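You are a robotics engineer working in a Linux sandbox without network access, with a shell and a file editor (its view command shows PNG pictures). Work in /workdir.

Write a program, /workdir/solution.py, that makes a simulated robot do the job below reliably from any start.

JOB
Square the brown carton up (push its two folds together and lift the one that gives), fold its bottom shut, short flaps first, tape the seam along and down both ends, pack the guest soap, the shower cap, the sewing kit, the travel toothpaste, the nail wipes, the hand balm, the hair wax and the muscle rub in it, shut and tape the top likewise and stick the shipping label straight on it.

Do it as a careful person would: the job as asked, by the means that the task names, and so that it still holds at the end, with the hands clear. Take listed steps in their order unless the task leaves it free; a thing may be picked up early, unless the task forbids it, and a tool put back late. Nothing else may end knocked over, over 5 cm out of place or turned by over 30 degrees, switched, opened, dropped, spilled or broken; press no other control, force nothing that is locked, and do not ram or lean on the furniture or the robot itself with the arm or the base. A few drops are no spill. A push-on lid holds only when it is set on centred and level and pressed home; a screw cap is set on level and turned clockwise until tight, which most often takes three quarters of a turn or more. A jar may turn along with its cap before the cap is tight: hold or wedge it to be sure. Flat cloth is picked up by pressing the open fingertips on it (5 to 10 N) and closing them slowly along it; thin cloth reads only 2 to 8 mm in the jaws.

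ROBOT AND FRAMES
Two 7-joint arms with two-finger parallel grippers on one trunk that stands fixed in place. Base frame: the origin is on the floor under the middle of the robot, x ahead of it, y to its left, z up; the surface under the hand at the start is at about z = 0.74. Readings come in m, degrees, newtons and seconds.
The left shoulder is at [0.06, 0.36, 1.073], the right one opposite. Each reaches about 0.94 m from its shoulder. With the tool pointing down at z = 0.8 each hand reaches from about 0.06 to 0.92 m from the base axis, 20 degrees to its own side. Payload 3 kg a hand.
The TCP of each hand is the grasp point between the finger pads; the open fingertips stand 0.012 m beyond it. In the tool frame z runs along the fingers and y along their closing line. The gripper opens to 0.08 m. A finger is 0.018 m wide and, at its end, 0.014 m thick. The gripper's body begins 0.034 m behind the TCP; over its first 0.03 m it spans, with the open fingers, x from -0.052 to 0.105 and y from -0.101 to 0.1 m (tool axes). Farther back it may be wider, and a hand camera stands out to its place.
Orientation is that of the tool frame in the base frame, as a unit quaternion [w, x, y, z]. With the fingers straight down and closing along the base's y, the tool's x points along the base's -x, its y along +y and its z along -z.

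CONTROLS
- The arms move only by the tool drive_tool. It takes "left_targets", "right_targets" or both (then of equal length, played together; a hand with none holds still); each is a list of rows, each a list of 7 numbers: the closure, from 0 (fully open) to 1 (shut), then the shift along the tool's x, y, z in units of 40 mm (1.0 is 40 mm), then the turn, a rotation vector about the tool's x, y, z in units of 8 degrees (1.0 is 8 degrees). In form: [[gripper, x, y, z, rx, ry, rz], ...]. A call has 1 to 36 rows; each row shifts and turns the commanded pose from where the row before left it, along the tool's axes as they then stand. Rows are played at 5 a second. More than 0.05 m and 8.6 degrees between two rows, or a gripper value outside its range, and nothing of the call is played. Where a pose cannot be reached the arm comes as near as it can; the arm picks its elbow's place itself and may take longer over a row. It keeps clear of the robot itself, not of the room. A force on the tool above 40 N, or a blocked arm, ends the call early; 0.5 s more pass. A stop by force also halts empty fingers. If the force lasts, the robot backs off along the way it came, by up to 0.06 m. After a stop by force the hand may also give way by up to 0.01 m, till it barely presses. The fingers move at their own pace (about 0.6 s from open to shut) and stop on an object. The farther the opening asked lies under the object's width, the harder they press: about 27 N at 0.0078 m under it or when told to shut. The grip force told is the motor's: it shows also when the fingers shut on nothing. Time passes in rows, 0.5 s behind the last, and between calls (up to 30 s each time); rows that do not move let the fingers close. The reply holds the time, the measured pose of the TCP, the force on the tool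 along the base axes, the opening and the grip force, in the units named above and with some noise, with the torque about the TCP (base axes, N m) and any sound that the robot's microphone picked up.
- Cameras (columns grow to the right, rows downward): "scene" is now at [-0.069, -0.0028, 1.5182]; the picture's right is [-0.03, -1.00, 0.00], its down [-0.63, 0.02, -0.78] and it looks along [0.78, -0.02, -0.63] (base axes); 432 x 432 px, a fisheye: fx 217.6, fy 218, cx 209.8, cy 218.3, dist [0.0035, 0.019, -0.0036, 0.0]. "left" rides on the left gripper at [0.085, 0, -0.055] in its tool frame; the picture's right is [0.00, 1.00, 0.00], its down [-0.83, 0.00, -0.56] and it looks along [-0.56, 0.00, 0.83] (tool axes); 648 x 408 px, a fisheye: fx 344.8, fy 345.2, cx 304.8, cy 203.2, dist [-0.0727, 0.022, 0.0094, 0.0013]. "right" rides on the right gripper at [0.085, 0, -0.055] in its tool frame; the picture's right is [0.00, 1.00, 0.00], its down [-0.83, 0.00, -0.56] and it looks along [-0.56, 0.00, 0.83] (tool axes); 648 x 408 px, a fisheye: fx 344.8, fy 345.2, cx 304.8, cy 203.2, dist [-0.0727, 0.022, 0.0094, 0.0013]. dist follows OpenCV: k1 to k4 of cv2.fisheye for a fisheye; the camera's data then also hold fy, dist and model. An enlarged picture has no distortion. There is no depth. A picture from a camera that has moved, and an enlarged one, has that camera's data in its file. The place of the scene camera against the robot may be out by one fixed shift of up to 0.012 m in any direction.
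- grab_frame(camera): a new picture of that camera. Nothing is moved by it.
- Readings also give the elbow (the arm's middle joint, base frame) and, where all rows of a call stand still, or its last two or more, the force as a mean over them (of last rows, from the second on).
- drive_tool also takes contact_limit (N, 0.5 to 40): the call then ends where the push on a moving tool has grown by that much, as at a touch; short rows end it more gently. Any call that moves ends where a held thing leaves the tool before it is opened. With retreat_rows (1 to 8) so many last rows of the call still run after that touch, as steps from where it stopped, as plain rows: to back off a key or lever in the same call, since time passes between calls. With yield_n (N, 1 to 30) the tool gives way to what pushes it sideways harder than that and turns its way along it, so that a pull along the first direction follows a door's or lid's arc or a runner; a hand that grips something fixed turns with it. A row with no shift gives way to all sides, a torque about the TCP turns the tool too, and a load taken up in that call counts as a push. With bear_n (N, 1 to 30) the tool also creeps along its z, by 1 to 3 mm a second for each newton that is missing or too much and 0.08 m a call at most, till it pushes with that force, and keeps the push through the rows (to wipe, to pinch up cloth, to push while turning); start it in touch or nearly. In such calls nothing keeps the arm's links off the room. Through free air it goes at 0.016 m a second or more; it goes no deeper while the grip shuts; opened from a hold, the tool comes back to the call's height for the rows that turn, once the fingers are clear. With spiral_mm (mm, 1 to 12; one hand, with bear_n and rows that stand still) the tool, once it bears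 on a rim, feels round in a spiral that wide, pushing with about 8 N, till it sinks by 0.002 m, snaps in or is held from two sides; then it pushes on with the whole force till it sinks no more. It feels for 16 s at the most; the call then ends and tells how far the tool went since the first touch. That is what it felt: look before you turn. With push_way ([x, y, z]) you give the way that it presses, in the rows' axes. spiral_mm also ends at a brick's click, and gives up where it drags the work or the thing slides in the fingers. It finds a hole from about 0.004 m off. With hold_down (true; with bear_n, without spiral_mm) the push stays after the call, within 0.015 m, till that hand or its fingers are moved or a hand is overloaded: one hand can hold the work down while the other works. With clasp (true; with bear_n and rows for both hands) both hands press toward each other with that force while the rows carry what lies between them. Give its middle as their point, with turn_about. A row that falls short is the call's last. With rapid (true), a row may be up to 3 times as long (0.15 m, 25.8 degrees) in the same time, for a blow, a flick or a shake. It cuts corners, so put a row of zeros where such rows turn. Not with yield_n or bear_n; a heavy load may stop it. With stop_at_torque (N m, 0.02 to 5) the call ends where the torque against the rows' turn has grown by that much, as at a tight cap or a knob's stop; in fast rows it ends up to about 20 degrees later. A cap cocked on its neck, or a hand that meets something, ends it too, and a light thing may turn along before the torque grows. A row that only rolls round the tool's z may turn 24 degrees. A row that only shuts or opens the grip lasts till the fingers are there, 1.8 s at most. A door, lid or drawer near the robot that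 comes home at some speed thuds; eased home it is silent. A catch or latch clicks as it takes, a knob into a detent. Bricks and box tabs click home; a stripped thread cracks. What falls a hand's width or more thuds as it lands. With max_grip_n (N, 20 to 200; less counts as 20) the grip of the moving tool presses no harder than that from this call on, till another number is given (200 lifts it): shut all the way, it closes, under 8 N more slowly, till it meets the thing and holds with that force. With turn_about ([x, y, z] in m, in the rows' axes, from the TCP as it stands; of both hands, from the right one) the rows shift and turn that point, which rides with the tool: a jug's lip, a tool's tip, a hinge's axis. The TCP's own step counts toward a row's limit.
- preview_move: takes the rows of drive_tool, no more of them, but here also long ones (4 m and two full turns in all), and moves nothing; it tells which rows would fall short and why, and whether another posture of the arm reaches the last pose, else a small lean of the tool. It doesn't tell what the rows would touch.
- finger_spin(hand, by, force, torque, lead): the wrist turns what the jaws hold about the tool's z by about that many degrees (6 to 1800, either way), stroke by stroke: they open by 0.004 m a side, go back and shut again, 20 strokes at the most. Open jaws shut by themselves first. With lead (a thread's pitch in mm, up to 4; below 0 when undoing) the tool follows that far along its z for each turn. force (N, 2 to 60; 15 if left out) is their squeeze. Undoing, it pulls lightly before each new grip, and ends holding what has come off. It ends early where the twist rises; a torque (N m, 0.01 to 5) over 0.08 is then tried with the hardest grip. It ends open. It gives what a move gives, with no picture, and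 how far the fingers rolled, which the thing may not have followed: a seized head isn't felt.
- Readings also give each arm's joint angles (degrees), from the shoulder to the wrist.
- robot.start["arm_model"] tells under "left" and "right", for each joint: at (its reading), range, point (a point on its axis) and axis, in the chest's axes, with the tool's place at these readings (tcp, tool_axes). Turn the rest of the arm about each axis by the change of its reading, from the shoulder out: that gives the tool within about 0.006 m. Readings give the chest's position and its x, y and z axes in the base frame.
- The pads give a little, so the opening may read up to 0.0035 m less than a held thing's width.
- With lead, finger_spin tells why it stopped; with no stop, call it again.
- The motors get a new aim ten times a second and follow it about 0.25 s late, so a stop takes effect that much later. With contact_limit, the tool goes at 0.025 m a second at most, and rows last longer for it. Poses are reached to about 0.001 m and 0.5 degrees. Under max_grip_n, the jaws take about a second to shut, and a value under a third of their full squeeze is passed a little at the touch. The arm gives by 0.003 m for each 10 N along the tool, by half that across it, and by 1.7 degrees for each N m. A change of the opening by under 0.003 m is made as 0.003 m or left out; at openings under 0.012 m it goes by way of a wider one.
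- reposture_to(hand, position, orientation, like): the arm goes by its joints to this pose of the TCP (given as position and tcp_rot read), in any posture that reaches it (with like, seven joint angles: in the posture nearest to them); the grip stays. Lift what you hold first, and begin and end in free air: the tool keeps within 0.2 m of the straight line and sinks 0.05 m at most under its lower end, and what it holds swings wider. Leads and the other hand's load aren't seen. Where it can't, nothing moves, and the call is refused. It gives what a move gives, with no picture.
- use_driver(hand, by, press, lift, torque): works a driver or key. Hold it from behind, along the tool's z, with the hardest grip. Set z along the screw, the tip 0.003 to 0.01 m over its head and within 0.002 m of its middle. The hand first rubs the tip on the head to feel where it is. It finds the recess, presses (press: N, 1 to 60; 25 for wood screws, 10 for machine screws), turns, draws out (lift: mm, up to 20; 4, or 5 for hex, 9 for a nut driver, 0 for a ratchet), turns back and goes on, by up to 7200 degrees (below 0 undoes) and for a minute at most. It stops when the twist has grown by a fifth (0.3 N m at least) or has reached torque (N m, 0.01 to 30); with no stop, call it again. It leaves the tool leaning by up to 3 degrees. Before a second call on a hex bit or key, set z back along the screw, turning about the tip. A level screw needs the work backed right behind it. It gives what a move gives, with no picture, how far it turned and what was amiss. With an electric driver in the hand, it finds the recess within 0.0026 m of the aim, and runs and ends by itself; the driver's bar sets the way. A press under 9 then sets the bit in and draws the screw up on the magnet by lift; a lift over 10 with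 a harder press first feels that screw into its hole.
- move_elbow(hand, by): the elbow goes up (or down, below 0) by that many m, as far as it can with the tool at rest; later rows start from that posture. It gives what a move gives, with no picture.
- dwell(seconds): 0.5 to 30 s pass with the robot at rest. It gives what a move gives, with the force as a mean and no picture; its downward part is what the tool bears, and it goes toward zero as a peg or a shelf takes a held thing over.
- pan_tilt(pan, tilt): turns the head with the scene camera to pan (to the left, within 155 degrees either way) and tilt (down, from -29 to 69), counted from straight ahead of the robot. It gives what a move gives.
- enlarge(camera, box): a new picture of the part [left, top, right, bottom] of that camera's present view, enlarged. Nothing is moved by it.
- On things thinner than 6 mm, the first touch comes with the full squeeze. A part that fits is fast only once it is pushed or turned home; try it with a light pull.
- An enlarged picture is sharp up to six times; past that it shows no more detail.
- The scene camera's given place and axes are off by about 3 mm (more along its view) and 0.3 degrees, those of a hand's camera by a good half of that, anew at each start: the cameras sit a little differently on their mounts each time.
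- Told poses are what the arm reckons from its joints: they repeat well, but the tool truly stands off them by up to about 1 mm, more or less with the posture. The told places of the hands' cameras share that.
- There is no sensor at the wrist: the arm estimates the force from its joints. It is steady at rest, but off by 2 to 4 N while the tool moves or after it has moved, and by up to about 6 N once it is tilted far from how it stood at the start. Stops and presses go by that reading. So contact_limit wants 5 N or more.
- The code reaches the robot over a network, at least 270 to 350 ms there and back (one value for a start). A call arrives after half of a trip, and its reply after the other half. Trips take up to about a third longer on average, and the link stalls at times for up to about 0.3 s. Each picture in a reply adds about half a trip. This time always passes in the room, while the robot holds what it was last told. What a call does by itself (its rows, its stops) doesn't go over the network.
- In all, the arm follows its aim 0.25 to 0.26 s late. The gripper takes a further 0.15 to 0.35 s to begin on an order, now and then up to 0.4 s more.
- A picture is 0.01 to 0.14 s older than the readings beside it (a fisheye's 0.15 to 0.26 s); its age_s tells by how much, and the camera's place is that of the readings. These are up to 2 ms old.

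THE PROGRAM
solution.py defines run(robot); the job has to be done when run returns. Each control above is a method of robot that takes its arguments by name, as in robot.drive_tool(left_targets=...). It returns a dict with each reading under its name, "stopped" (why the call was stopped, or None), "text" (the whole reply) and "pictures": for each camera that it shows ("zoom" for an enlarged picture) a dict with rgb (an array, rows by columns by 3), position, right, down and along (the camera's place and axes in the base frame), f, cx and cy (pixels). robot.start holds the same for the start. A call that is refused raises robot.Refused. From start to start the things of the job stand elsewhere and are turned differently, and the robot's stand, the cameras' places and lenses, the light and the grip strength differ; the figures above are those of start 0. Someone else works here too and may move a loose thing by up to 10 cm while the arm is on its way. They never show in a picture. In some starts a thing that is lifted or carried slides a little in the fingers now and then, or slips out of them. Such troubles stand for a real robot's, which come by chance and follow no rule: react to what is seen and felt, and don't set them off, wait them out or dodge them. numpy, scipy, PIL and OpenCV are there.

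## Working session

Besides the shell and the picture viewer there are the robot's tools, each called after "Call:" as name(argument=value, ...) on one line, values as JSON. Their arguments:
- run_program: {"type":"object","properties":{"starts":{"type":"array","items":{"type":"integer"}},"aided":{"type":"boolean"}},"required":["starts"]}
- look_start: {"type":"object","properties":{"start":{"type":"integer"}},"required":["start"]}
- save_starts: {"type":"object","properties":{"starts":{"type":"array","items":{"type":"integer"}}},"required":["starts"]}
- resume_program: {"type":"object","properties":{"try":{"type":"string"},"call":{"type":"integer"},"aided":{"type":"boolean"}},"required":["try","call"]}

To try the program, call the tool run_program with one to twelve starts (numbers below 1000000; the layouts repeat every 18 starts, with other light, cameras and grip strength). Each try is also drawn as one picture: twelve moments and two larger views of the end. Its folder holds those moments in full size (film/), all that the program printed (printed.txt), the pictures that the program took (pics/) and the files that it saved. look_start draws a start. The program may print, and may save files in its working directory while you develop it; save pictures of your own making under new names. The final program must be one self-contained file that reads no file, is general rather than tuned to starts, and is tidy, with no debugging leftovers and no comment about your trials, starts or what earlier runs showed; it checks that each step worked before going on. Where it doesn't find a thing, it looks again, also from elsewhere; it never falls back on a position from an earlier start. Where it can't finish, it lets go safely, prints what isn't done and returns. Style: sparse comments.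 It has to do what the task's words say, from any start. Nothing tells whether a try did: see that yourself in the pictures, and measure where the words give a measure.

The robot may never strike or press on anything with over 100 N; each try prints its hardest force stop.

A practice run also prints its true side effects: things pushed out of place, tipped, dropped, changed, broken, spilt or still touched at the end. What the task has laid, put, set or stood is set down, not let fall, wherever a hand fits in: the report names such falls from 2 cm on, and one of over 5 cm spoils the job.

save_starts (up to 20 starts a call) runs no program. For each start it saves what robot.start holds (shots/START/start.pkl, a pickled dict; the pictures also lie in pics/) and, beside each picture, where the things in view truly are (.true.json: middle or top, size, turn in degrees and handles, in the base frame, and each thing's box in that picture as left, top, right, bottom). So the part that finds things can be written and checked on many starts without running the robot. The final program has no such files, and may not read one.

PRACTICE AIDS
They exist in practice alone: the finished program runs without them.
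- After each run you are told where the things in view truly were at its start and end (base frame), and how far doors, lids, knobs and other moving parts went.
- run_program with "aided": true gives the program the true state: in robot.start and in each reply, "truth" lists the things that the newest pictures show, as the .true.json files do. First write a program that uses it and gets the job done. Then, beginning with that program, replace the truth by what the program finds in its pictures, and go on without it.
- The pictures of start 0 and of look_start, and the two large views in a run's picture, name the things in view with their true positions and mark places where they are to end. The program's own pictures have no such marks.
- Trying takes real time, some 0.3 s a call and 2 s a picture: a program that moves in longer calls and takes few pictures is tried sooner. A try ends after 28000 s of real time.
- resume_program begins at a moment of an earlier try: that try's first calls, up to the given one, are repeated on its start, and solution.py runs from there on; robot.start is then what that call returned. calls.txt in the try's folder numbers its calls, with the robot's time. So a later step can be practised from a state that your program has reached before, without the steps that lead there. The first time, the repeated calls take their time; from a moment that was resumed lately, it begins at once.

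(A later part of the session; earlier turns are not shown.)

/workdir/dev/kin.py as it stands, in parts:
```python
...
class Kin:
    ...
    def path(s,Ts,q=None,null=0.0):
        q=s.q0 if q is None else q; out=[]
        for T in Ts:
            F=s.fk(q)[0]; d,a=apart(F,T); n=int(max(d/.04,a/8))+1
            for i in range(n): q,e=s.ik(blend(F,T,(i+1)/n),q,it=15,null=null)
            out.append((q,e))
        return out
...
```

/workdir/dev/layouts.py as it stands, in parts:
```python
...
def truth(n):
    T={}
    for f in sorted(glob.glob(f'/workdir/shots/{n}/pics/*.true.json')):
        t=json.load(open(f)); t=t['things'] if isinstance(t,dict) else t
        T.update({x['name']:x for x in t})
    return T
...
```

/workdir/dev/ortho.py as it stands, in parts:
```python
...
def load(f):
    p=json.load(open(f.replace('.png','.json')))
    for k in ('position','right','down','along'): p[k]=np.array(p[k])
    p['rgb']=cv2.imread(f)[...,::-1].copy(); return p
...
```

```bash
cd /workdir/dev; cat e17.py; echo ------; diff e17.py e19.py | head -250
```

```text
A, B, TH = 0.22, 0.15, 0.0035
ROLLER = shift(0.1415, -0.0505, 0.029)
GRIP = tool([-0.042, -0.0175, 0.032], 0, 0)
def gun_at(point, travel, phi):
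    t = np.array([np.cos(np.radians(travel)), np.sin(np.radians(travel)), 0]); c, s = np.cos(np.radians(phi)), np.sin(np.radians(phi))
    T = shift(point); T[:3, 0] = -c * UP - s * t; T[:3, 1] = -c * t + s * UP; T[:3, 2] = np.cross(T[:3, 0], T[:3, 1])
    return T @ inverse(ROLLER) @ GRIP
def run(robot):
    try: job(robot)
    except SystemExit: pass
def job(robot):
    r = Spy(robot); a = Arms(r)
    def drag(x, z): return tool([x, 0.035 + 0.09, z], 90), tool([x, 0.035 - 0.2, z], -90)
    a.go(*drag(.705, .775), open_left=.06, open_right=.06)
    a.go(*drag(.705, .7615), speed=.03, rest=1)
    a.go(*drag(.645, .7615), speed=.08, rest=1)
    a.go(*drag(.645, .78))
    C = shift(0.645, 0.036, 0.74)
    yl = 0.11; yr = -0.26
    L = lambda y, z, lean=10: C @ tool([0, y, z], 90, -lean) @ shift(-0.009, 0, -TIP)
    R = lambda y, z, lean=8: C @ tool([0, y, z], -90, lean) @ shift(-0.009, 0, -TIP)
    a.go(L(yl + .006, .03), R(yr - .006, .03), open_left=0.06, open_right=0.06)
    a.go(L(yl + .006, .0035), R(yr - .006, .002), speed=.03, rest=1)
    a.go(L(yl - .016, .0035), R(yr + .016, .002), speed=.03, rest=2)
    def arc(t, sq=0.002):
        u = np.radians(t); s = -0.002 * np.clip(t - 35, 0, 40); lean = max(10, t - 31)
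        return L(yl + s - sq + .002 + TH * np.sin(u) * (t > 30), np.interp(t, (15, 35), (.0005, .003)) + .018 * np.sin(np.radians(lean)), lean), R(s - 0.11 - 0.15 * np.cos(u) + sq, 0.15 * np.sin(u) - .004, 8 * np.clip((40 - t) / 30, 0, 1))
    def follow(ps, **k): a.go([p[0] for p in ps], [p[1] for p in ps], **k)
    follow([arc(t, q) for t, q in ((6, .016), (10, .014), (15, .010), (20, .007), (30, .004), (35, .003))], speed=.03, rest=2); snap(a, (0.62, 0, .80))
    def arc2(t, wall=None, s=.010, gap=0.):
        wall = np.interp(t, (35, 50, 60, 90, 120, 150), (35, 48, 52, 65, 82, 100)) if wall is None else wall
        way = lambda d: np.array([-np.cos(np.radians(d)), np.sin(np.radians(d))])
        foot = np.array([-0.11 + np.interp(t, (35, 90, 150), (0, -.02, .0)), TH])
        out = way(wall + 90) * (TH + gap)
        l = foot - A * way(wall - t) + s * way(wall) + out
        lean = 0.4 * max(0, t - 70)
        rr = foot + B * way(wall) - out - .007 * way(max(wall, 90 - lean))
        return L(l[0], l[1], max(10, wall - 28)), R(rr[0], rr[1], -lean)
    for lo, hi, n in ((35, 35, 1), (40, 60, 5), (65, 90, 6), (95, 120, 6), (125, 137, 3)):
        follow([arc2(t) for t in np.linspace(lo, hi, n)], speed=.06, rest=2)
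    follow([arc2(t) for t in np.linspace(130, 120, 2)] + [arc2(t, w) for t, w in ((110, 90), (100, 90), (90, 82))], speed=.06); snap(a, (0.62, 0, .80))
    a.go(shift(0, .03, .02) @ a.aim['left'], shift(0, -.03, .02) @ a.aim['right']); snap(a, (0.62, 0, .80))
    c = r.truth['brown carton']; th = r.truth['brown carton left wall']['now']
    # centre of the lying tube
    F = shift(c['centre'][0], c['centre'][1], .74) @ turn('z', c['yaw'] + 90) @ shift(0, -.075 * np.cos(np.radians(th)), TH + .075)
    def clasp(F, gap, roll0=-30, lean=80, up=.012):
        G = F @ shift(0, 0, up) @ turn('y', roll0)
        return [G @ tool([0, s * (A / 2 + TH + gap), 0], 90 * s, -lean) @ shift(-0.009, 0, -TIP) for s in (1, -1)]
    hi = clasp(shift(0, 0, .03) @ F, .04)
    a.go(*hi, open_left=.04, open_right=.04)
    a.go(*clasp(F, .012), speed=.1); snap(a, (0.62, 0, .82))
    a.go(*clasp(F, -.004), speed=.03, rest=2); snap(a, (0.62, 0, .82))
    Z = lambda z, t: shift(F[0, 3] + .02 * t / 90, F[1, 3], .74 + z) @ turn('z', (c['yaw'] + 90) * (1 - t / 90)) @ turn('y', t)
    a.go(*clasp(F, -.007), speed=.03, rest=2)
    for z, t in ((.12, 0), (.16, 15), (.16, 24), (.16, 28), (.16, 40), (.16, 60), (.14, 90)):
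        a.go(*clasp(Z(z, t), -.007), speed=.08, spin=20, rest=1); snap(a, (0.62, 0, .85))
    a.go(*clasp(Z(.127, 90), -.007), speed=.02, rest=2); snap(a, (0.62, 0, .85))
    a.go(*clasp(Z(.127, 90), .04), speed=.1, rest=2); snap(a, (0.62, 0, .85))
    c = r.truth['brown carton inside']['centre'] if 'centre' in r.truth['brown carton inside'] else r.truth['brown carton inside']['top']
    U = shift(c[0], c[1], .866)
    def short(t, gap=0., rr=.035):
        u = np.radians(t); o = TH / 2 + gap
        y = A / 2 + TH / 2 - rr * np.sin(u) + o * np.cos(u) + .053 - .013 * np.clip((t - 80) / 20, 0, 1) * 0
        return [U @ tool([0, s * y, .047 + rr * np.cos(u) + o * np.sin(u) + TIP]) for s in (1, -1)]
    a.go(*[shift(0, 0, .06) @ p for p in short(0, .03)], open_left=.08, open_right=.08)
    a.go(*short(0, .015)); snap(a, (0.66, 0, .9))
    for top in (45, 90, 120):
        follow([short(t) for t in np.linspace(0, top, 7)], speed=.05, rest=2); snap(a, (0.66, 0, .9))
        follow([short(t) for t in np.linspace(top, 0, 7)] + [short(0, .015)], speed=.08); snap(a, (0.66, 0, .9))
    follow([short(t) for t in np.linspace(50, 150, 9)], speed=.05, rest=2); snap(a, (0.66, 0, .9))
    follow([short(t) for t in np.linspace(150, 60, 7)] + [[shift(0, s * .03, .09) @ p for s, p in zip((1, -1), short(60))]], speed=.08); snap(a, (0.66, 0, .9))
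    pinch = lambda U, up: U @ tool([-B / 2 - TH / 2, 0, .126 - .015 + up], 90)
    a.go(pinch(U, .05), tool([.55, -.3, 1.05]), open_left=.04)
    a.go(pinch(U, 0), speed=.08); a.go(open_left=0, rest=4)
    V = lambda t: shift(-.022 * t / 90, 0, .002) @ U @ turn('z', -t)
    a.go([pinch(V(t), 0) for t in np.linspace(0, 90, 7)], spin=30); U = shift(0, 0, -.002) @ V(90)
    a.go(pinch(U, 0), speed=.02); a.go(open_left=.04, rest=3); a.go(pinch(U, .05)); snap(a, (0.66, 0, .9))
    W = U @ turn('z', 90)
    def long(t, gap=0., rr=.05, lean=30):
        u = np.radians(t); o = TH / 2 + gap; lean = np.interp(t, (0, 90), (45, 30))
        y = B / 2 + TH / 2 - rr * np.sin(u) + o * np.cos(u); z = .051 + rr * np.cos(u) + o * np.sin(u)
        # pivot on the middle of the fingertip, lifted off by its half width
        lift = .009 * abs(np.cos(u + np.radians(lean)))
        return [W @ tool([0, s * (y + lift * np.cos(u)), z + lift * np.sin(u)], -90 * s, lean) @ shift(0, 0, -TIP) for s in (1, -1)]
    a.go(*[shift(0, 0, .06) @ p for p in long(0, .04)], open_left=.06, open_right=.06)
    a.go(*long(0, .012))
    follow([long(t) for t in np.linspace(0, 90, 10)], speed=.05, rest=1)
    follow([long(t) for t in np.linspace(80, 30, 5)] + [[shift(0, s * .03, .05) @ p for s, p in zip((1, -1), long(30))]], speed=.08); snap(a, (0.66, 0, .9))
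    W = shift(U[0, 3], U[1, 3], .866); TOP = .0528; END = .1135; RR = .012
    r.say(W[:3, 3], r.truth.get('tape gun'))
    G = shift(0.720, -0.339, 0.74) @ turn('z', 3); H = G @ GRIP
    hold = lambda z: W @ tool([-.08, 0, TOP + z], 0, 20) @ shift(0.009, 0, -TIP)
    go0 = a.go
    def go(*p, **k):
        if go0(*p, **k): snap(a, (0.64, 0, .9)); a.look('left'); a.look('right'); raise SystemExit
    a.go = go
    side = lambda z: W @ tool([0, .05, TOP + z], -90, 40) @ shift(0.009, 0, -TIP)
    a.go(hold(.08), shift(0, 0, .12) @ H, open_left=.07, open_right=.05)
    a.go(hold(.035), H, speed=.08, rest=1)
    a.go(hold(.015), speed=.05, open_left=.058)
    a.go(hold(-.003), speed=.03, rest=2, open_left=.05); snap(a, (0.64, 0, .9))
    a.go(open_right=0, rest=3)
    a.go(right=shift(0, 0, .25) @ H, speed=.12)
    Q = lambda x, z, phi: W @ gun_at([x, 0, z], 180, phi)
    def see(): snap(a, (0.66, 0, .94), 50); a.look('left')
    a.go(right=shift(0, -.15, 0) @ Q(END + .04, TOP + .05, 0))
    a.go(right=[Q(END + .04, TOP + .05, 0), Q(END + .04, TOP - .065, 0)], speed=.1)
    a.go(right=Q(END + RR + .004, TOP - .065, 0), speed=.05)
    a.go(right=Q(END + RR - .007, TOP - .065, 0), speed=.02, rest=3)
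    a.go(right=Q(END + RR - .007, TOP, 0), speed=.03, rest=3)
    a.go(right=[Q(END + RR - .007, TOP + RR, 0), Q(END - .002, TOP + RR + .001, 0)], speed=.03, rest=3); see()
    a.go(right=[Q(END - .008, TOP + RR + .001, 0), Q(END - .015, TOP + RR - .004, 0)], speed=.03, rest=3)
    a.go(right=Q(END - .04, TOP + RR - .004, 0), speed=.03, rest=3); see()
    a.go([hold(.02), side(.02)]); a.go(side(-.003), speed=.03, rest=2); see()
    a.go(right=Q(0, TOP + RR - .004, 5), speed=.04, rest=3); see()
    a.go(right=Q(-END + .015, TOP + RR - .004, 10), speed=.04, rest=3); see()
    a.go(right=[Q(-END + .015 - .015 * k, TOP + RR - .004, 10 + 50 * k) for k in np.linspace(0, 1, 6)], speed=.08, spin=20, rest=3); see()
    a.go(right=[Q(-END - (RR - .002) * np.sin(u), TOP + (RR - .004) * np.cos(u), 60) for u in np.radians([0, 30, 60, 90])], speed=.03, rest=3)
    a.go(right=[Q(-END - RR + .005, TOP - .015, 60), Q(-END - RR + .005, TOP - .07, 60)], speed=.03, rest=3); see()
    for d, h, phi in ((.005, -.07, 60), (.005, -.04, 55), (0, -.04, 45), (-.002, -.04, 40)):
        a.go(right=Q(-END - RR - d, TOP + h, phi), speed=.04, spin=15, rest=2)
    a.go(right=shift(-.04, 0, .02) @ a.aim['right'])
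    a.go(right=[shift(0, -.14, .05) @ a.aim['right'], shift(-.03, 0, .2) @ H, shift(0, 0, .03) @ H], left=side(.04))
    a.go(right=shift(0, 0, .001) @ H, speed=.03, rest=2); a.go(open_right=.06, rest=2); a.go(right=shift(0, 0, .15) @ H); snap(a, (0.64, 0, .85))
    def centre():
        c = r.truth['brown carton']['centre']; return np.array([c[0], c[1] - .0768, c[2]])
    def clasp2(G, gap, lean=80):
        return [G @ tool([0, s * (B / 2 + TH + gap), 0], 90 * s, -lean) @ shift(-0.009, 0, -TIP) for s in (1, -1)]
    def quarter(C, grip, end):
        a.go(*clasp2(shift(0, 0, .05) @ C @ grip, .05), open_left=.04, open_right=.04)
        a.go(*clasp2(C @ grip, .012), speed=.1)
        a.go(*clasp2(C @ grip, -.007), speed=.03, rest=2); snap(a, (0.64, 0, .85))
        at = lambda t, z: shift(C[0, 3], C[1, 3], z) @ turn('y', t) @ grip
        follow([clasp2(at(t, z), -.007) for t, z in ((0, C[2, 3] + .02), (15, .92), (45, .925), (75, .92), (90, end + .015))], speed=.08, spin=25, rest=1); snap(a, (0.64, 0, .85))
        a.go(*clasp2(at(90, end), -.007), speed=.02, rest=2)
        a.go(*clasp2(at(90, end), .03), speed=.08); snap(a, (0.64, 0, .85))
    c = centre()
    quarter(shift(c), shift(0, 0, .015) @ turn('y', -55), .74 + END + .0005)
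    quarter(shift(c[0], c[1], .74 + END), shift(-.04, 0, 0) @ turn('y', -90), .74 + TOP + .001)
    a.go(tool([.55, .3, 1.05]), tool([.55, -.3, 1.05])); snap(a, (0.64, 0, .85))
    U = shift(.65, .0065, .7928) @ turn('z', -1)
    def ends(t, side, gap=0., rr=.035):
        u = np.radians(t); o = side * (TH / 2 + gap)
        x = A / 2 + TH / 2 - rr * np.sin(u) + o * np.cos(u) + (.053 if side > 0 else np.interp(t, (-110, -80), (.040, .040)))
        return [U @ turn('z', -90) @ tool([0, s * x, .047 + rr * np.cos(u) + o * np.sin(u) + TIP], 0) for s in (1, -1)]
    def sides(t, side, gap=0., rr=.045, lean=0):
        u = np.radians(t); o = side * (TH / 2 + gap + .009 * abs(np.cos(u + np.radians(lean))))
        y = B / 2 + TH / 2 - rr * np.sin(u) + o * np.cos(u); z = .051 + rr * np.cos(u) + o * np.sin(u)
        return [U @ tool([0, s * y, z], -90 * s, lean) @ shift(0, 0, -TIP) for s in (1, -1)]
    up = lambda ps, h: [shift(0, 0, h) @ p for p in ps]
    sn = lambda: snap(a, (0.64, 0, .85))
    def yaw(U, hand, s, by, h0):
        P = lambda t, up: U @ turn('z', t) @ tool([0, s * (B / 2 + TH / 2), .111 + up], h0)
        k = lambda p, **o: a.go(**{hand: p}, **o); w = 'open_' + hand
        k(P(0, .05), **{w: .04}); k(P(0, 0), speed=.08); a.go(**{w: 0}, rest=3)
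        k([P(t, .001) for t in np.linspace(0, by, 7)], spin=30); k(P(by, 0), speed=.02); a.go(**{w: .04}, rest=2); k(P(by, .06))
        return U @ turn('z', by)
    def long_in(t, lean, gap=0., rr=.05):
        # t<0: finger's side on the flap's edge
        u = np.radians(t); l = np.radians(lean)
        if t >= -lean: return sides(t, 1, gap, rr, lean)
    def push(t, s, gap=0.):
        lean = 30; u = np.radians(t); l = np.radians(lean)
        if t > -lean: return sides(t, 1, gap, .05, lean)[0 if s > 0 else 1]
        y = B / 2 + TH / 2 - .075 * np.sin(u) + TH / 2 + gap; z = .051 + .075 * np.cos(u)
        return U @ tool([0, s * y, z], -90 * s, lean) @ shift(0.009, 0, .025 - TIP)
    def short2(t, gap=0., rr=.04):
        u = np.radians(t); o = TH / 2 + gap
        x = A / 2 + TH / 2 - rr * np.sin(u) + o * np.cos(u); z = .047 + rr * np.cos(u) + o * np.sin(u)
        return [U @ tool([-x - .053, 0, z], 90, -20) @ shift(0, 0, -TIP), U @ tool([x + .013, 0, z], -90, -20) @ shift(0, 0, -TIP)]
    a.go(*up(sides(0, -1, .016, .045, 15), .06), open_left=.06, open_right=.06); a.go(*sides(0, -1, .016, .045, 15), speed=.1); sn()
    for top in (-90, -125, -145):
        follow([sides(t, -1, .01 * (t > -10), .045, 15) for t in np.linspace(0 if top == -90 else -40, top, 9)], speed=.06, rest=2); sn()
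        follow([sides(t, -1, 0, .045, 15) for t in np.linspace(top, -30, 7)], speed=.1); sn()
    a.go(*up(sides(-30, -1, .0, .045, 15), .08))
    def short3(t, gap=0., rr=.05):
        u = np.radians(t); out = []
        for s, w, off in ((-1, .013, .0465), (1, .026, 0)):
            o = TH / 2 + gap + w / 2 * abs(np.cos(u)) + .003 * np.sin(u)
            x = A / 2 + TH / 2 - rr * np.sin(u) + o * np.cos(u); z = .047 + rr * np.cos(u) + o * np.sin(u)
            out.append(U @ tool([s * (x + off), 0, z], -90 * s, -20) @ shift(0, 0, -TIP))
        return out
    def edge(t, s, gap, lean=20):
        u = np.radians(t); rr = .075 + gap
        return U @ tool([0, s * (B / 2 + TH / 2 - rr * np.sin(u)), .051 + rr * np.cos(u) + TH / 2 * np.sin(u)], -90 * s, lean) @ shift(0, 0, -TIP)
    a.go(*[shift(0, s * .05, .07) @ p for s, p in zip((1, -1), short3(0, .012))], open_left=.08, open_right=0)
    a.go(*up(short3(0, .012), .06)); a.go(*short3(0, .012), speed=.1)
    follow([short3(t) for t in np.linspace(0, 127, 9)], speed=.06, rest=2); sn()
    follow([short3(t) for t in np.linspace(127, 40, 7)], speed=.1); a.go(*up(short3(40), .07)); sn()
    a.go(*[shift(0, s * .02, .08) @ push(-78, s, .02) for s in (1, -1)], open_left=.06, open_right=.06)
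    a.go(*[push(-78, s, .015) for s in (1, -1)], speed=.1)
    follow([[push(t, s) for s in (1, -1)] for t in np.linspace(-78, 3, 10)], speed=.06, rest=2); sn()
    follow([[push(t, s) for s in (1, -1)] for t in np.linspace(0, -60, 5)], speed=.1, rest=1); sn()
------
106,107c106,107
<     a.go(right=shift(0, -.15, 0) @ Q(END + .04, TOP + .05, 0))
<     a.go(right=[Q(END + .04, TOP + .05, 0), Q(END + .04, TOP - .065, 0)], speed=.1)
---
>     a.go(right=shift(0, -.15, 0) @ Q(END + .025, TOP + .05, 0))
>     a.go(right=[Q(END + .025, TOP + .05, 0), Q(END + .025, TOP - .065, 0)], speed=.1)
190,193c190,242
<     a.go(*[shift(0, s * .02, .08) @ push(-78, s, .02) for s in (1, -1)], open_left=.06, open_right=.06)
<     a.go(*[push(-78, s, .015) for s in (1, -1)], speed=.1)
<     follow([[push(t, s) for s in (1, -1)] for t in np.linspace(-78, 3, 10)], speed=.06, rest=2); sn()
<     follow([[push(t, s) for s in (1, -1)] for t in np.linspace(0, -60, 5)], speed=.1, rest=1); sn()
---
>     U = shift(.654, .0062, .7928) @ turn('z', -1)
>     def shove(t, s, gap=0., lean=45, x=0.):
>         u, l = np.radians(t), np.radians(lean)
>         d, n = np.array([-np.sin(u), np.cos(u)]), np.array([np.cos(u), np.sin(u)])
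>         f, g = np.array([-np.sin(l), -np.cos(l)]), np.array([-np.cos(l), np.sin(l)])
>         h = np.array([B / 2 + TH / 2, .051]) + n * (TH / 2)
>         p = h + .075 * d + .015 * f - (.009 + gap) * g if t < -lean else h + np.interp(t, (-lean, 20), (.06, .048)) * d + n * (.009 * abs(n @ g) + gap)
>         return U @ tool([x, s * p[0], p[1]], -90 * s, lean) @ shift(0, 0, -TIP)
>     body = lambda z: U @ tool([0, .042, .0488 + z], -90, -5) @ shift(0, 0, .034)
>     a.go(shift(0, .12, 0) @ a.aim['left'], shift(0, -.12, 0) @ a.aim['right'])
>     a.go(shift(0, .08, 0) @ body(.14), shift(0, -.03, .08) @ shove(-78, -1, .02, x=.06), open_left=0, open_right=.05)
>     a.go(body(.12))
>     a.go(body(.05), shove(-78, -1, .02, x=.06), speed=.1); sn()
>     a.go([body(.01), body(-.006)], speed=.04, rest=2); sn()
>     a.go(right=[shove(t, -1, x=.06) for t in np.linspace(-78, 62, 13)], speed=.08, rest=2); sn()
>     a.go(body(.1), speed=.08); sn()
>     U = shift(.6545, .008, .7928) @ turn('z', -1)
>     a.go(shift(0, .03, .1) @ shove(-78, 1, .02), [shove(t, -1, x=.06) for t in (70, 80, 88)], speed=.1, rest=1, open_left=.05); sn()
>     a.go(shove(-78, 1, .02), shove(90, -1, -.003, x=.06), speed=.1, rest=2); sn()
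>     a.go([shove(t, 1) for t in np.linspace(-78, 80, 14)], speed=.08, rest=2); sn()
>     a.go([shove(t, 1) for t in np.linspace(70, -20, 6)] + [shift(0, .02, .05) @ shove(-20, 1)], speed=.1); sn()
>     def straddle(t, gap=0., w=.05):
>         u = np.radians(t); rr = .048
>         y = B / 2 + TH / 2 - rr * np.sin(u) + (TH / 2 + gap) * np.cos(u); z = .051 + rr * np.cos(u) + (TH / 2 + gap) * np.sin(u)
>         return U @ tool([-.08, y - w / 2, z], 0, 20) @ shift(0.009, 0, -TIP)
>     a.go(shift(0, 0, .05) @ straddle(0, .012), open_left=.058); a.go(straddle(0, .012), speed=.1); sn()
>     a.go([straddle(t, 0, .058) for t in np.linspace(0, 80, 7)], speed=.06, rest=2); sn()
>     a.go(straddle(90, -.003, .058), speed=.03, rest=2); sn()
>     W = U; g = r.truth['red tape gun']; r.say(g)
>     H = shift(g['centre'][0], g['centre'][1], .74) @ turn('z', g['yaw']) @ GRIP
>     a.go(right=shift(0, -.08, .08) @ a.aim['right']); sn()
>     a.go(right=shift(0, 0, .12) @ H); a.go(right=H, speed=.08, rest=1); a.go(open_right=0, rest=3)
>     a.go(right=shift(0, 0, .18) @ H, speed=.12)
>     def see(): snap(a, (0.64, 0, .87), 50); a.look('left')
>     a.go(right=shift(0, -.15, 0) @ Q(END + .025, TOP + .05, 0))
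>     a.go(right=[Q(END + .025, TOP + .05, 0), Q(END + .025, TOP - .065, 0)], speed=.1)
>     a.go(right=Q(END + RR + .004, TOP - .065, 0), speed=.05)
>     a.go(right=Q(END + RR - .007, TOP - .065, 0), speed=.02, rest=3)
>     a.go(right=Q(END + RR - .007, TOP, 0), speed=.03, rest=3)
>     a.go(right=[Q(END + RR - .007, TOP + RR, 0), Q(END - .002, TOP + RR + .001, 0)], speed=.03, rest=3); see()
>     a.go(right=[Q(END - .008, TOP + RR + .001, 0), Q(END - .015, TOP + RR - .004, 0)], speed=.03, rest=3)
>     a.go(right=Q(END - .04, TOP + RR - .004, 0), speed=.03, rest=3); see()
>     a.go([hold(.02), side(.02)]); a.go(side(-.001), speed=.03, rest=2); see()
>     a.go(right=Q(0, TOP + RR - .004, 5), speed=.04, rest=3); see()
>     a.go(right=Q(-END + .015, TOP + RR - .004, 10), speed=.04, rest=3); see()
>     a.go(right=[Q(-END + .015 - .015 * k, TOP + RR - .004, 10 + 50 * k) for k in np.linspace(0, 1, 6)], speed=.08, spin=20, rest=3); see()
>     a.go(right=[Q(-END - (RR - .002) * np.sin(u), TOP + (RR - .004) * np.cos(u), 60) for u in np.radians([0, 30, 60, 90])], speed=.03, rest=3)
>     a.go(right=[Q(-END - RR + .005, TOP - .015, 60), Q(-END - RR + .005, TOP - .07, 60)], speed=.03, rest=3); see()
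>     for d, h, phi in ((.005, -.07, 60), (.005, -.04, 55), (0, -.04, 45), (-.002, -.04, 40)):
>         a.go(right=Q(-END - RR - d, TOP + h, phi), speed=.04, spin=15, rest=2)
>     a.go(right=shift(-.04, 0, .02) @ a.aim['right'])
>     a.go(right=[shift(0, -.14, .08) @ a.aim['right'], shift(-.03, 0, .2) @ H, shift(0, 0, .03) @ H], left=side(.04))
>     a.go(right=shift(0, 0, .001) @ H, speed=.03, rest=2); a.go(open_right=.06, rest=2); a.go(right=shift(0, 0, .15) @ H); see()
```

```bash
cd /workdir/dev; diff e19.py e24.py | head -150; echo ----; cat kin.py; echo ----; cat rec.py; echo ---; cat layouts.py; echo ---; cat show.py log.sh l.sh v.sh
```

```text
242a243,268
>     Lb = shift(.795, -.455, .815)
>     pinch = lambda back, b=34: Lb @ tool([-.0285, 0, 0], 0, 90 - b, 90) @ shift(0, 0, -.0175 - back)
>     def repo(hand, T, like):
>         x, y, z, w = Rotation.from_matrix(T[:3, :3]).as_quat()
>         a.now = r.reposture_to(hand=hand, position=T[:3, 3].tolist(), orientation=[w, x, y, z], like=like); a.aim[hand] = T
>     def lab(half=25): snap(a, a.aim['right'][:3, 3] + [.03, 0, -.02], half); a.look('right'); r.say(r.fresh.get('shipping label'))
>     a.go(tool([.55, .35, 1.0]), open_right=.05)
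>     repo('right', shift(0, 0, .1) @ pinch(.05), [-30, 45, 15, 100, 135, 20, -65]); lab(30)
>     a.go(right=pinch(.04), speed=.1); a.go(right=pinch(0), speed=.04); lab()
>     a.go(open_right=0, rest=4); lab()
>     a.go(right=[shift(-.01, 0, .02) @ pinch(0), shift(-.03, 0, .12) @ pinch(0)], speed=.05); lab()
>     Wl = shift(.654, .013, .8456) @ turn('z', 1) @ shift(0, -.036, 0)
>     lay = lambda b, x, h: Wl @ tool([x, 0, h], 0, 90 - b, 90)
>     repo('right', tool([.6, -.25, 1.02], 170), [10, 10, 10, 115, 0, 55, -150])
>     repo('right', lay(35, -.011, .14), [40, 35, -5, 115, -114, 32, -117])
>     a.go(left=tool([.66, .14, .885], -90, 55))
>     def lab2(): a.look('left'); a.look('right'); r.say(r.fresh.get('shipping label'))
>     lab2()
>     for b, x, h in ((35, -.011, .085), (35, -.014, .072), (42, -.026, .056), (50, -.035, .038), (58, -.038, .022)):
>         a.go(right=lay(b, x, h), speed=.04, spin=15); lab2()
>     pin = lambda z: Wl @ tool([.0725, .028, z], -90, 45) @ shift(0.009, 0, -TIP)
>     a.go(shift(0, .1, 0) @ pin(.05), open_left=.052); a.go(pin(.012), speed=.1); a.go(pin(-.002), speed=.03, rest=2); lab()
>     a.go(open_right=.012, rest=3)
>     for x, h in ((-.044, .021), (-.05, .021), (-.056, .021), (-.064, .022), (-.08, .025)):
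>         a.go(right=lay(58, x, h), speed=.02, rest=2); a.look('right'); r.say(r.fresh.get('shipping label'))
>     a.go(right=lay(58, -.1, .08)); a.go(pin(.05)); lab()
----
import sys; sys.path.insert(0,'/workdir/dev')
from core import *
import pickle
M=pickle.load(open('/workdir/shots/0/start.pkl','rb'))['arm_model']
CH=shift(0,0,1.073)
class Kin:
    def __init__(s,h):
        m=M[h]; s.q0=np.array(m['at']); s.rng=np.array(m['range']); s.pt=np.array(m['point'])+[0,0,1.073]; s.ax=unit(np.array(m['axis']))
        s.T0=shift(np.array(m['tcp'])+[0,0,1.073]); s.T0[:3,:3]=Rotation.from_matrix(np.array(m['tool_axes']).T).as_matrix()
    def fk(s,q):
        T=np.eye(4); P=[];Ax=[]
        for i in range(7):
            P.append(apply(T,s.pt[i])); Ax.append(T[:3,:3]@s.ax[i])
            T=T@shift(s.pt[i])@turn(s.ax[i],q[i]-s.q0[i])@shift(-s.pt[i])
        return T@s.T0,np.array(P),np.array(Ax)
    def ik(s,T,q,it=60,null=0.0):
        q=np.array(q,float); mid=s.rng.mean(1); half=(s.rng[:,1]-s.rng[:,0])/2
        for _ in range(it):
            F,P,Ax=s.fk(q); e=np.r_[T[:3,3]-F[:3,3],0.3*rotvec(T@inverse(F))]
            J=np.vstack([np.cross(Ax,F[:3,3]-P).T,0.3*Ax.T]); Jp=J.T@np.linalg.inv(J@J.T+1e-4*np.eye(6))
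            dq=np.degrees(Jp@e)-null*(np.eye(7)-Jp@J)@(((q-mid)/half)**5*20)
            q=np.clip(q+dq*min(1,10/(np.abs(dq).max()+1e-9)),s.rng[:,0],s.rng[:,1])
            if np.linalg.norm(e)<1e-4 and not null: break
        return q,apart(s.fk(q)[0],T)
    def path(s,Ts,q=None,null=0.0):
        q=s.q0 if q is None else q; out=[]
        for T in Ts:
            F=s.fk(q)[0]; d,a=apart(F,T); n=int(max(d/.04,a/8))+1
            for i in range(n): q,e=s.ik(blend(F,T,(i+1)/n),q,it=15,null=null)
            out.append((q,e))
        return out
K={h:Kin(h) for h in HANDS}
----
import glob, pickle, cv2
def folder(run):
    return sorted(glob.glob('/workdir/runs/*'))[-1] if run=='last' else glob.glob(f'/workdir/runs/{int(run):03d}_*')[0]
def calls(run):
    out=[]
    with open(folder(run)+'/rec.pkl','rb') as f:
        while True:
            try: out.append(pickle.load(f))
            except EOFError: return out
def pictures(run, load=True, only=None):
    out=[]
    for n,(name,kw,o) in enumerate(calls(run)):
        if only is not None and n not in only: continue
        for c,p in (o.get('pictures') or {}).items():
            t=o.get('truth') or []
            t={x['name']:x for x in (t['things'] if isinstance(t,dict) else t)}
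            out.append(dict(p,n=n,cam=kw.get('camera',c)+('z' if c=='zoom' else ''),truth=t,rgb=cv2.imread(p['rgb'])[...,::-1].copy() if load else p['rgb']))
    return out
def picture(run,n,cam=''):
    return [p for p in pictures(run,True,[n]) if cam in p['cam']][0]
---
import sys; sys.path.insert(0,'/workdir/dev')
from core import *
import json, glob, pickle
def truth(n):
    T={}
    for f in sorted(glob.glob(f'/workdir/shots/{n}/pics/*.true.json')):
        t=json.load(open(f)); t=t['things'] if isinstance(t,dict) else t
        T.update({x['name']:x for x in t})
    return T
if __name__=='__main__':
  ims=[]
  for n in range(18):
    T=truth(n); im=np.full((190,400,3),255,np.uint8); S=290
    px=lambda p: np.int32([(0.58-p[1])*S, (1.08-p[0])*S])
    def rect(c,yaw,x0,x1,y0,y1,col,fill=False):
        M=shift(c[0],c[1],0)@turn('z',yaw); P=np.array([px(apply(M,[x,y,0])) for x,y in((x0,y0),(x1,y0),(x1,y1),(x0,y1))])
        cv2.fillPoly(im,[P],col) if fill else cv2.polylines(im,[P],True,col)
    for y in np.arange(-.7,.6,.1): cv2.line(im,px((.45,y)),px((1.08,y)),(235,235,235) if abs(y)>.01 else (170,170,170))
    for x in np.arange(.5,1.05,.1): cv2.line(im,px((x,-.8)),px((x,.6)),(235,235,235))
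    k=0
    for name,t in T.items():
        c=t.get('centre')
        if name=='brown carton': rect(c,t['yaw'],-.11,.26,-.126,.126,(60,120,180))
        elif 'carton' in name: continue
        elif 'gun' in name: rect(c,t['yaw'],-.153,-.02,-.028,-.007,(0,0,255),True); rect(c,t['yaw'],-.02,.153,-.0625,.0625,(0,0,255))
        elif name=='shipping label': rect(c,t['yaw'],-.038,.038,-.057,.057,(0,0,0)); rect(c,t['yaw'],-.055,.055,-.022,.075,(90,90,90))
        elif 'size' in t and t['size'][0]<.09: s=t['size']; rect(c,t['yaw'],-s[0]/2,s[0]/2,-s[1]/2,s[1]/2,(0,150,0),True); k+=1
    cv2.putText(im,f'{n} ({k})',(3,14),0,.5,(0,0,0)); cv2.rectangle(im,(0,0),(399,189),(0,0,0)); ims.append(im)
  ims+=[ims[0]*0]*2
  cv2.imwrite('/tmp/a.png',np.vstack([np.hstack(ims[i:i+4]) for i in range(0,20,4)]))
---
import sys, cv2, numpy as np, glob, os, pickle
# show.py run cols size numbers|ranges|patterns   -> /tmp/a.png
sys.path.insert(0, os.path.dirname(__file__))
from rec import pictures
run=sys.argv[1]; cols=int(sys.argv[2]); size=int(sys.argv[3])
P=pictures(run, False); fs=[]
for pat in sys.argv[4:] or ['']:
    if pat.isdigit(): fs+=[p for p in P if p['n']==int(pat)]
    elif '-' in pat and pat.replace('-','').isdigit():
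        lo,hi=map(int,pat.split('-')); fs+=[p for p in P if lo<=p['n']<=hi]
    else: fs+=[p for p in P if pat in p['cam']]
if os.path.exists('/tmp/a.png'): os.remove('/tmp/a.png')
ims=[]
for p in fs:
    im=cv2.imread(p['rgb'])
    if p['down'][2]>0.05: im=cv2.rotate(im,cv2.ROTATE_180)
    s=size/im.shape[1]
    im=cv2.resize(im,None,fx=s,fy=s,interpolation=cv2.INTER_AREA if s<1 else cv2.INTER_CUBIC)
    cv2.putText(im,f"{p['n']} {p['cam']}",(3,14),0,0.45,(0,255,255),1); ims.append(im)
rows=[]
for i in range(0,len(ims),cols):
    h=max(m.shape[0] for m in ims[i:i+cols]); R=np.zeros((h,size*cols,3),np.uint8)
    for k,m in enumerate(ims[i:i+cols]): R[:m.shape[0],k*size:k*size+m.shape[1]]=m[:,:size]
    rows.append(R)
cv2.imwrite('/tmp/a.png',np.vstack(rows)); print(len(ims))
#!/bin/bash
# log.sh run [fields: regex of fields to keep, default p|F] [from] [to]
if [ "$1" = last ]; then d=$(ls -d /workdir/runs/* | tail -1); else d=$(ls -d /workdir/runs/$(printf %03d $1)_*); fi
python3 - "$d/log.txt" "${2:-pF}" "${3:-0}" "${4:-99999}" <<'P'
import sys,re
keep=sys.argv[2]; n=0; out=[]
for l in open(sys.argv[1]):
    l=l.rstrip()
    if l.startswith('#'):
        n=int(l[1:].split()[0])
    if not int(sys.argv[3])<=n<=int(sys.argv[4]): continue
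    if l.startswith('#'):
        hands=[h[0] for h in ('left','right') if h+'_targets' in l] or ['l','r']
        if 'b' in keep: hands=['l','r']
        if keep!='-' and 'enlarge' not in l and 'grab' not in l: out.append(re.sub(r'drive_tool |_targets|eft|ight','',l))
    elif l.startswith('    !!'): out.append(f'  #{n}'+l[3:260])
    elif l.startswith('    '):
        if l[4] in hands and keep!='-':
            f=re.findall(r'(\w)=(\[[^\]]*\]|\S+)',l); out[-1]+=' |'+l[4]+' '+' '.join(k+v.replace(', ',' ') for k,v in f if k in keep)
    else: out.append(f'  #{n} '+l.replace("'",''))
print('\n'.join(out))
P
#!/bin/bash
/workdir/dev/log.sh last ${2:-Fb} $1 | sed -E 's/(left|right|back) wall: [0-9.]+,? ?//g; s/(left|right|back|front) B: [0-9.]+,? ?//g; s/carton: //'
#!/bin/bash
# v.sh from cols size cam : pictures of the last run from a call on
d=$(ls -d /workdir/runs/* | tail -1)
python3 /workdir/dev/show.py last $2 $3 $(grep -hE "(enlarge|grab_frame).*camera=(${4:-.})" $d/log.txt | sed 's/#//' | awk -v f=$1 -v t=${5:-99999} '$1>=f && $1<=t{print $1}')
```

```bash
cd /workdir/dev; ls ../runs | tail -8; python3 layouts.py; cp /tmp/a.png /tmp/lay.png; python3 - <<'E'
import sys; sys.path.insert(0,'/workdir/dev')
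from layouts import truth
import json
for k,v in truth(0).items(): print(json.dumps(v)[:400])
E
```

```text
043_start35
044_start35
045_start35
046_start35
047_start18
047_start19
047_start20
047_start21
{"name": "brown carton", "centre": [0.705, -0.065, 0.742], "size": [0.22, 0.101, 0.004], "yaw": -90.0, "tilt": 0, "foot_top_z": [0.74, 0.743]}
{"name": "guest soap", "centre": [0.743, 0.089, 0.753], "size": [0.062, 0.042, 0.026], "yaw": -78.0, "tilt": 0, "foot_top_z": [0.74, 0.766], "box": [179, 227, 193, 237]}
{"name": "brown carton inside", "top": [0.66, -0.065, 0.818], "size": [0.208, 0.138], "yaw": -90.0}
{"name": "shower cap", "centre": [0.892, 0.056, 0.752], "size": [0.06, 0.04, 0.024], "yaw": -82.0, "tilt": 0, "foot_top_z": [0.74, 0.764], "box": [187, 211, 198, 218]}
{"name": "sewing kit", "centre": [0.665, 0.206, 0.751], "size": [0.064, 0.042, 0.022], "yaw": -174.0, "tilt": 0, "foot_top_z": [0.74, 0.762], "box": [157, 237, 166, 251]}
{"name": "travel toothpaste", "centre": [0.646, 0.279, 0.753], "size": [0.084, 0.028, 0.026], "yaw": -151.0, "tilt": 0, "foot_top_z": [0.74, 0.766], "box": [141, 238, 153, 254]}
{"name": "nail wipes", "centre": [0.892, 0.207, 0.755], "size": [0.07, 0.03, 0.03], "yaw": -92.0, "tilt": 0, "foot_top_z": [0.74, 0.77], "box": [159, 211, 173, 218]}
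{"name": "hand balm", "centre": [0.542, 0.24, 0.758], "size": [0.04, 0.04, 0.036], "yaw": 175.0, "tilt": 0, "foot_top_z": [0.74, 0.776], "box": [146, 257, 155, 268]}
{"name": "hair wax", "centre": [0.739, 0.333, 0.758], "size": [0.04, 0.04, 0.036], "yaw": 73.0, "tilt": 0, "foot_top_z": [0.74, 0.776], "box": [136, 228, 144, 238]}
{"name": "muscle rub", "centre": [0.878, -0.027, 0.758], "size": [0.04, 0.04, 0.036], "yaw": 172.0, "tilt": 0, "foot_top_z": [0.74, 0.776], "box": [205, 211, 211, 220]}
{"name": "shipping label", "centre": [0.795, -0.555, 0.815], "size": [0.076, 0.114, 0.0], "yaw": -90.0, "tilt": 0, "foot_top_z": [0.814, 0.816], "box": [295, 207, 313, 221]}
{"name": "brown carton back bottom flap", "centre": [0.616, -0.215, 0.751], "handles": [[0.586, -0.25, 0.751]], "moves": "turns", "axis": [0.0, -1.0, 0.0], "pivot": [0.654, -0.215, 0.751], "now": 0.0, "shut_open": [90.0, 0.0], "box": [226, 242, 272, 256]}
{"name": "brown carton back wall", "centre": [0.705, -0.215, 0.751], "moves": "turns", "axis": [-1.0, 0.0, 0.0], "pivot": [0.705, -0.325, 0.749], "now": 178.0, "shut_open": [90.0, 0.0], "box": [224, 228, 270, 245]}
{"name": "brown carton front bottom flap", "centre": [0.616, -0.065, 0.742], "handles": [[0.586, -0.029, 0.742]], "moves": "turns", "axis": [0.0, 1.0, 0.0], "pivot": [0.654, -0.065, 0.742], "now": 0.0, "shut_open": [90.0, 0.0], "box": [195, 245, 241, 259]}
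{"name": "brown carton left bottom flap", "centre": [0.62, -0.03, 0.748], "handles": [[0.59, -0.054, 0.749]], "moves": "turns", "axis": [0.0, -1.0, 0.03], "pivot": [0.658, -0.03, 0.748], "now": 0.0, "shut_open": [90.0, 0.0], "box": [195, 244, 226, 258]}
{"name": "brown carton back top flap", "centre": [0.794, -0.215, 0.751], "handles": [[0.824, -0.215, 0.751]], "moves": "turns", "axis": [0.0, 1.0, 0.0], "pivot": [0.756, -0.215, 0.751], "now": 0.0, "shut_open": [90.0, 0.0], "box": [223, 220, 264, 230]}
```

View /tmp/lay.png

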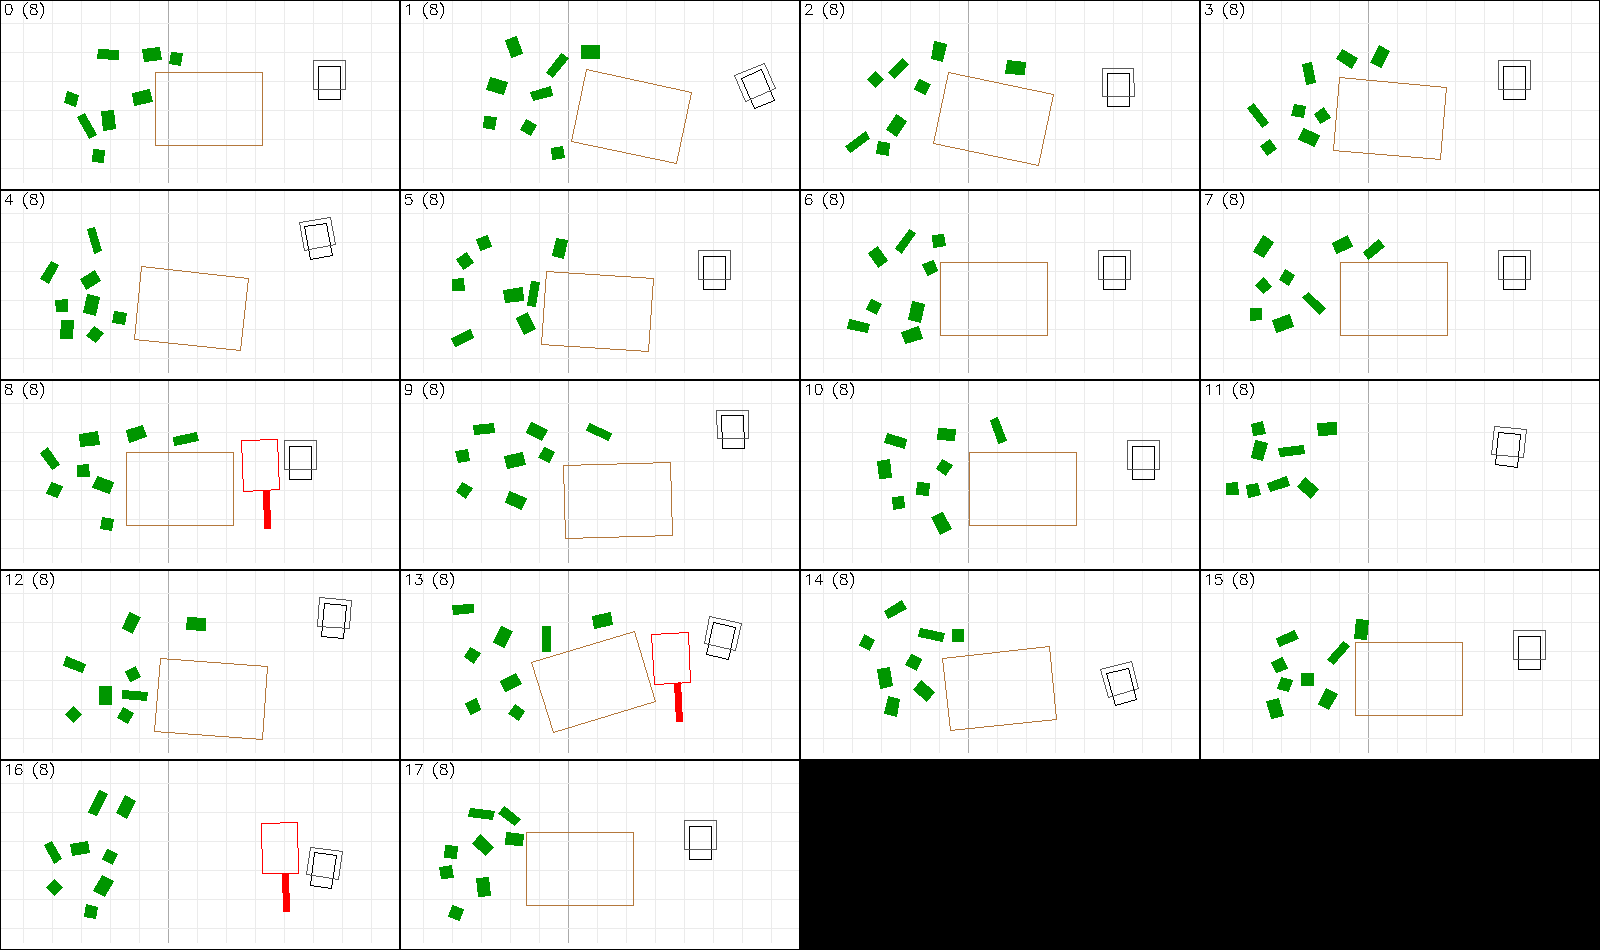

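```bash
cd /workdir/dev; cat > rec.py <<'E'
import glob, pickle, cv2
def folder(run):
    run = str(run)
    if run == 'last': return sorted(glob.glob('/workdir/runs/*'))[-1]
    if ':' in run:
        a, b = run.split(':'); return f'/workdir/runs/{int(a):03d}_start{b}'
    return glob.glob(f'/workdir/runs/{int(run):03d}_*')[0]
def calls(run):
    out=[]
    with open(folder(run)+'/rec.pkl','rb') as f:
        while True:
            try: out.append(pickle.load(f))
            except EOFError: return out
def pictures(run, load=True, only=None):
    out=[]
    for n,(name,kw,o) in enumerate(calls(run)):
        if only is not None and n not in only: continue
        for c,p in (o.get('pictures') or {}).items():
            t=o.get('truth') or []
            t={x['name']:x for x in (t['things'] if isinstance(t,dict) else t)}
            out.append(dict(p,n=n,cam=kw.get('camera',c)+('z' if c=='zoom' else ''),truth=t,rgb=cv2.imread(p['rgb'])[...,::-1].copy() if load else p['rgb']))
    return out
def picture(run,n,cam=''):
    return [p for p in pictures(run,True,[n]) if cam in p['cam']][0]
E
python3 show.py 47:19 3 648 2-20; ls ../runs/047_start19 ../runs/047_start19/p ../runs/047_start19/pics | head -50
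```

```text
9
../runs/047_start19:
calls.txt
film
film.png
log.txt
p
pics
printed.txt
rec.pkl
solution.py

../runs/047_start19/p:
000_left.png
000_right.png
000_scene.png
002_left.png
003_right.png
005_left.png
006_right.png
007_scene.png
009_left.png
010_right.png
012_left.png
013_right.png

../runs/047_start19/pics:
000_left.json
000_left.png
000_right.json
000_right.png
000_scene.json
000_scene.png
002_left.json
002_left.png
003_right.json
003_right.png
006_left.json
006_left.png
007_right.json
007_right.png
008_scene.json
008_scene.png
010_left.json
010_left.png
011_right.json
011_right.png
014_left.json
014_left.png
015_right.json
015_right.png
```

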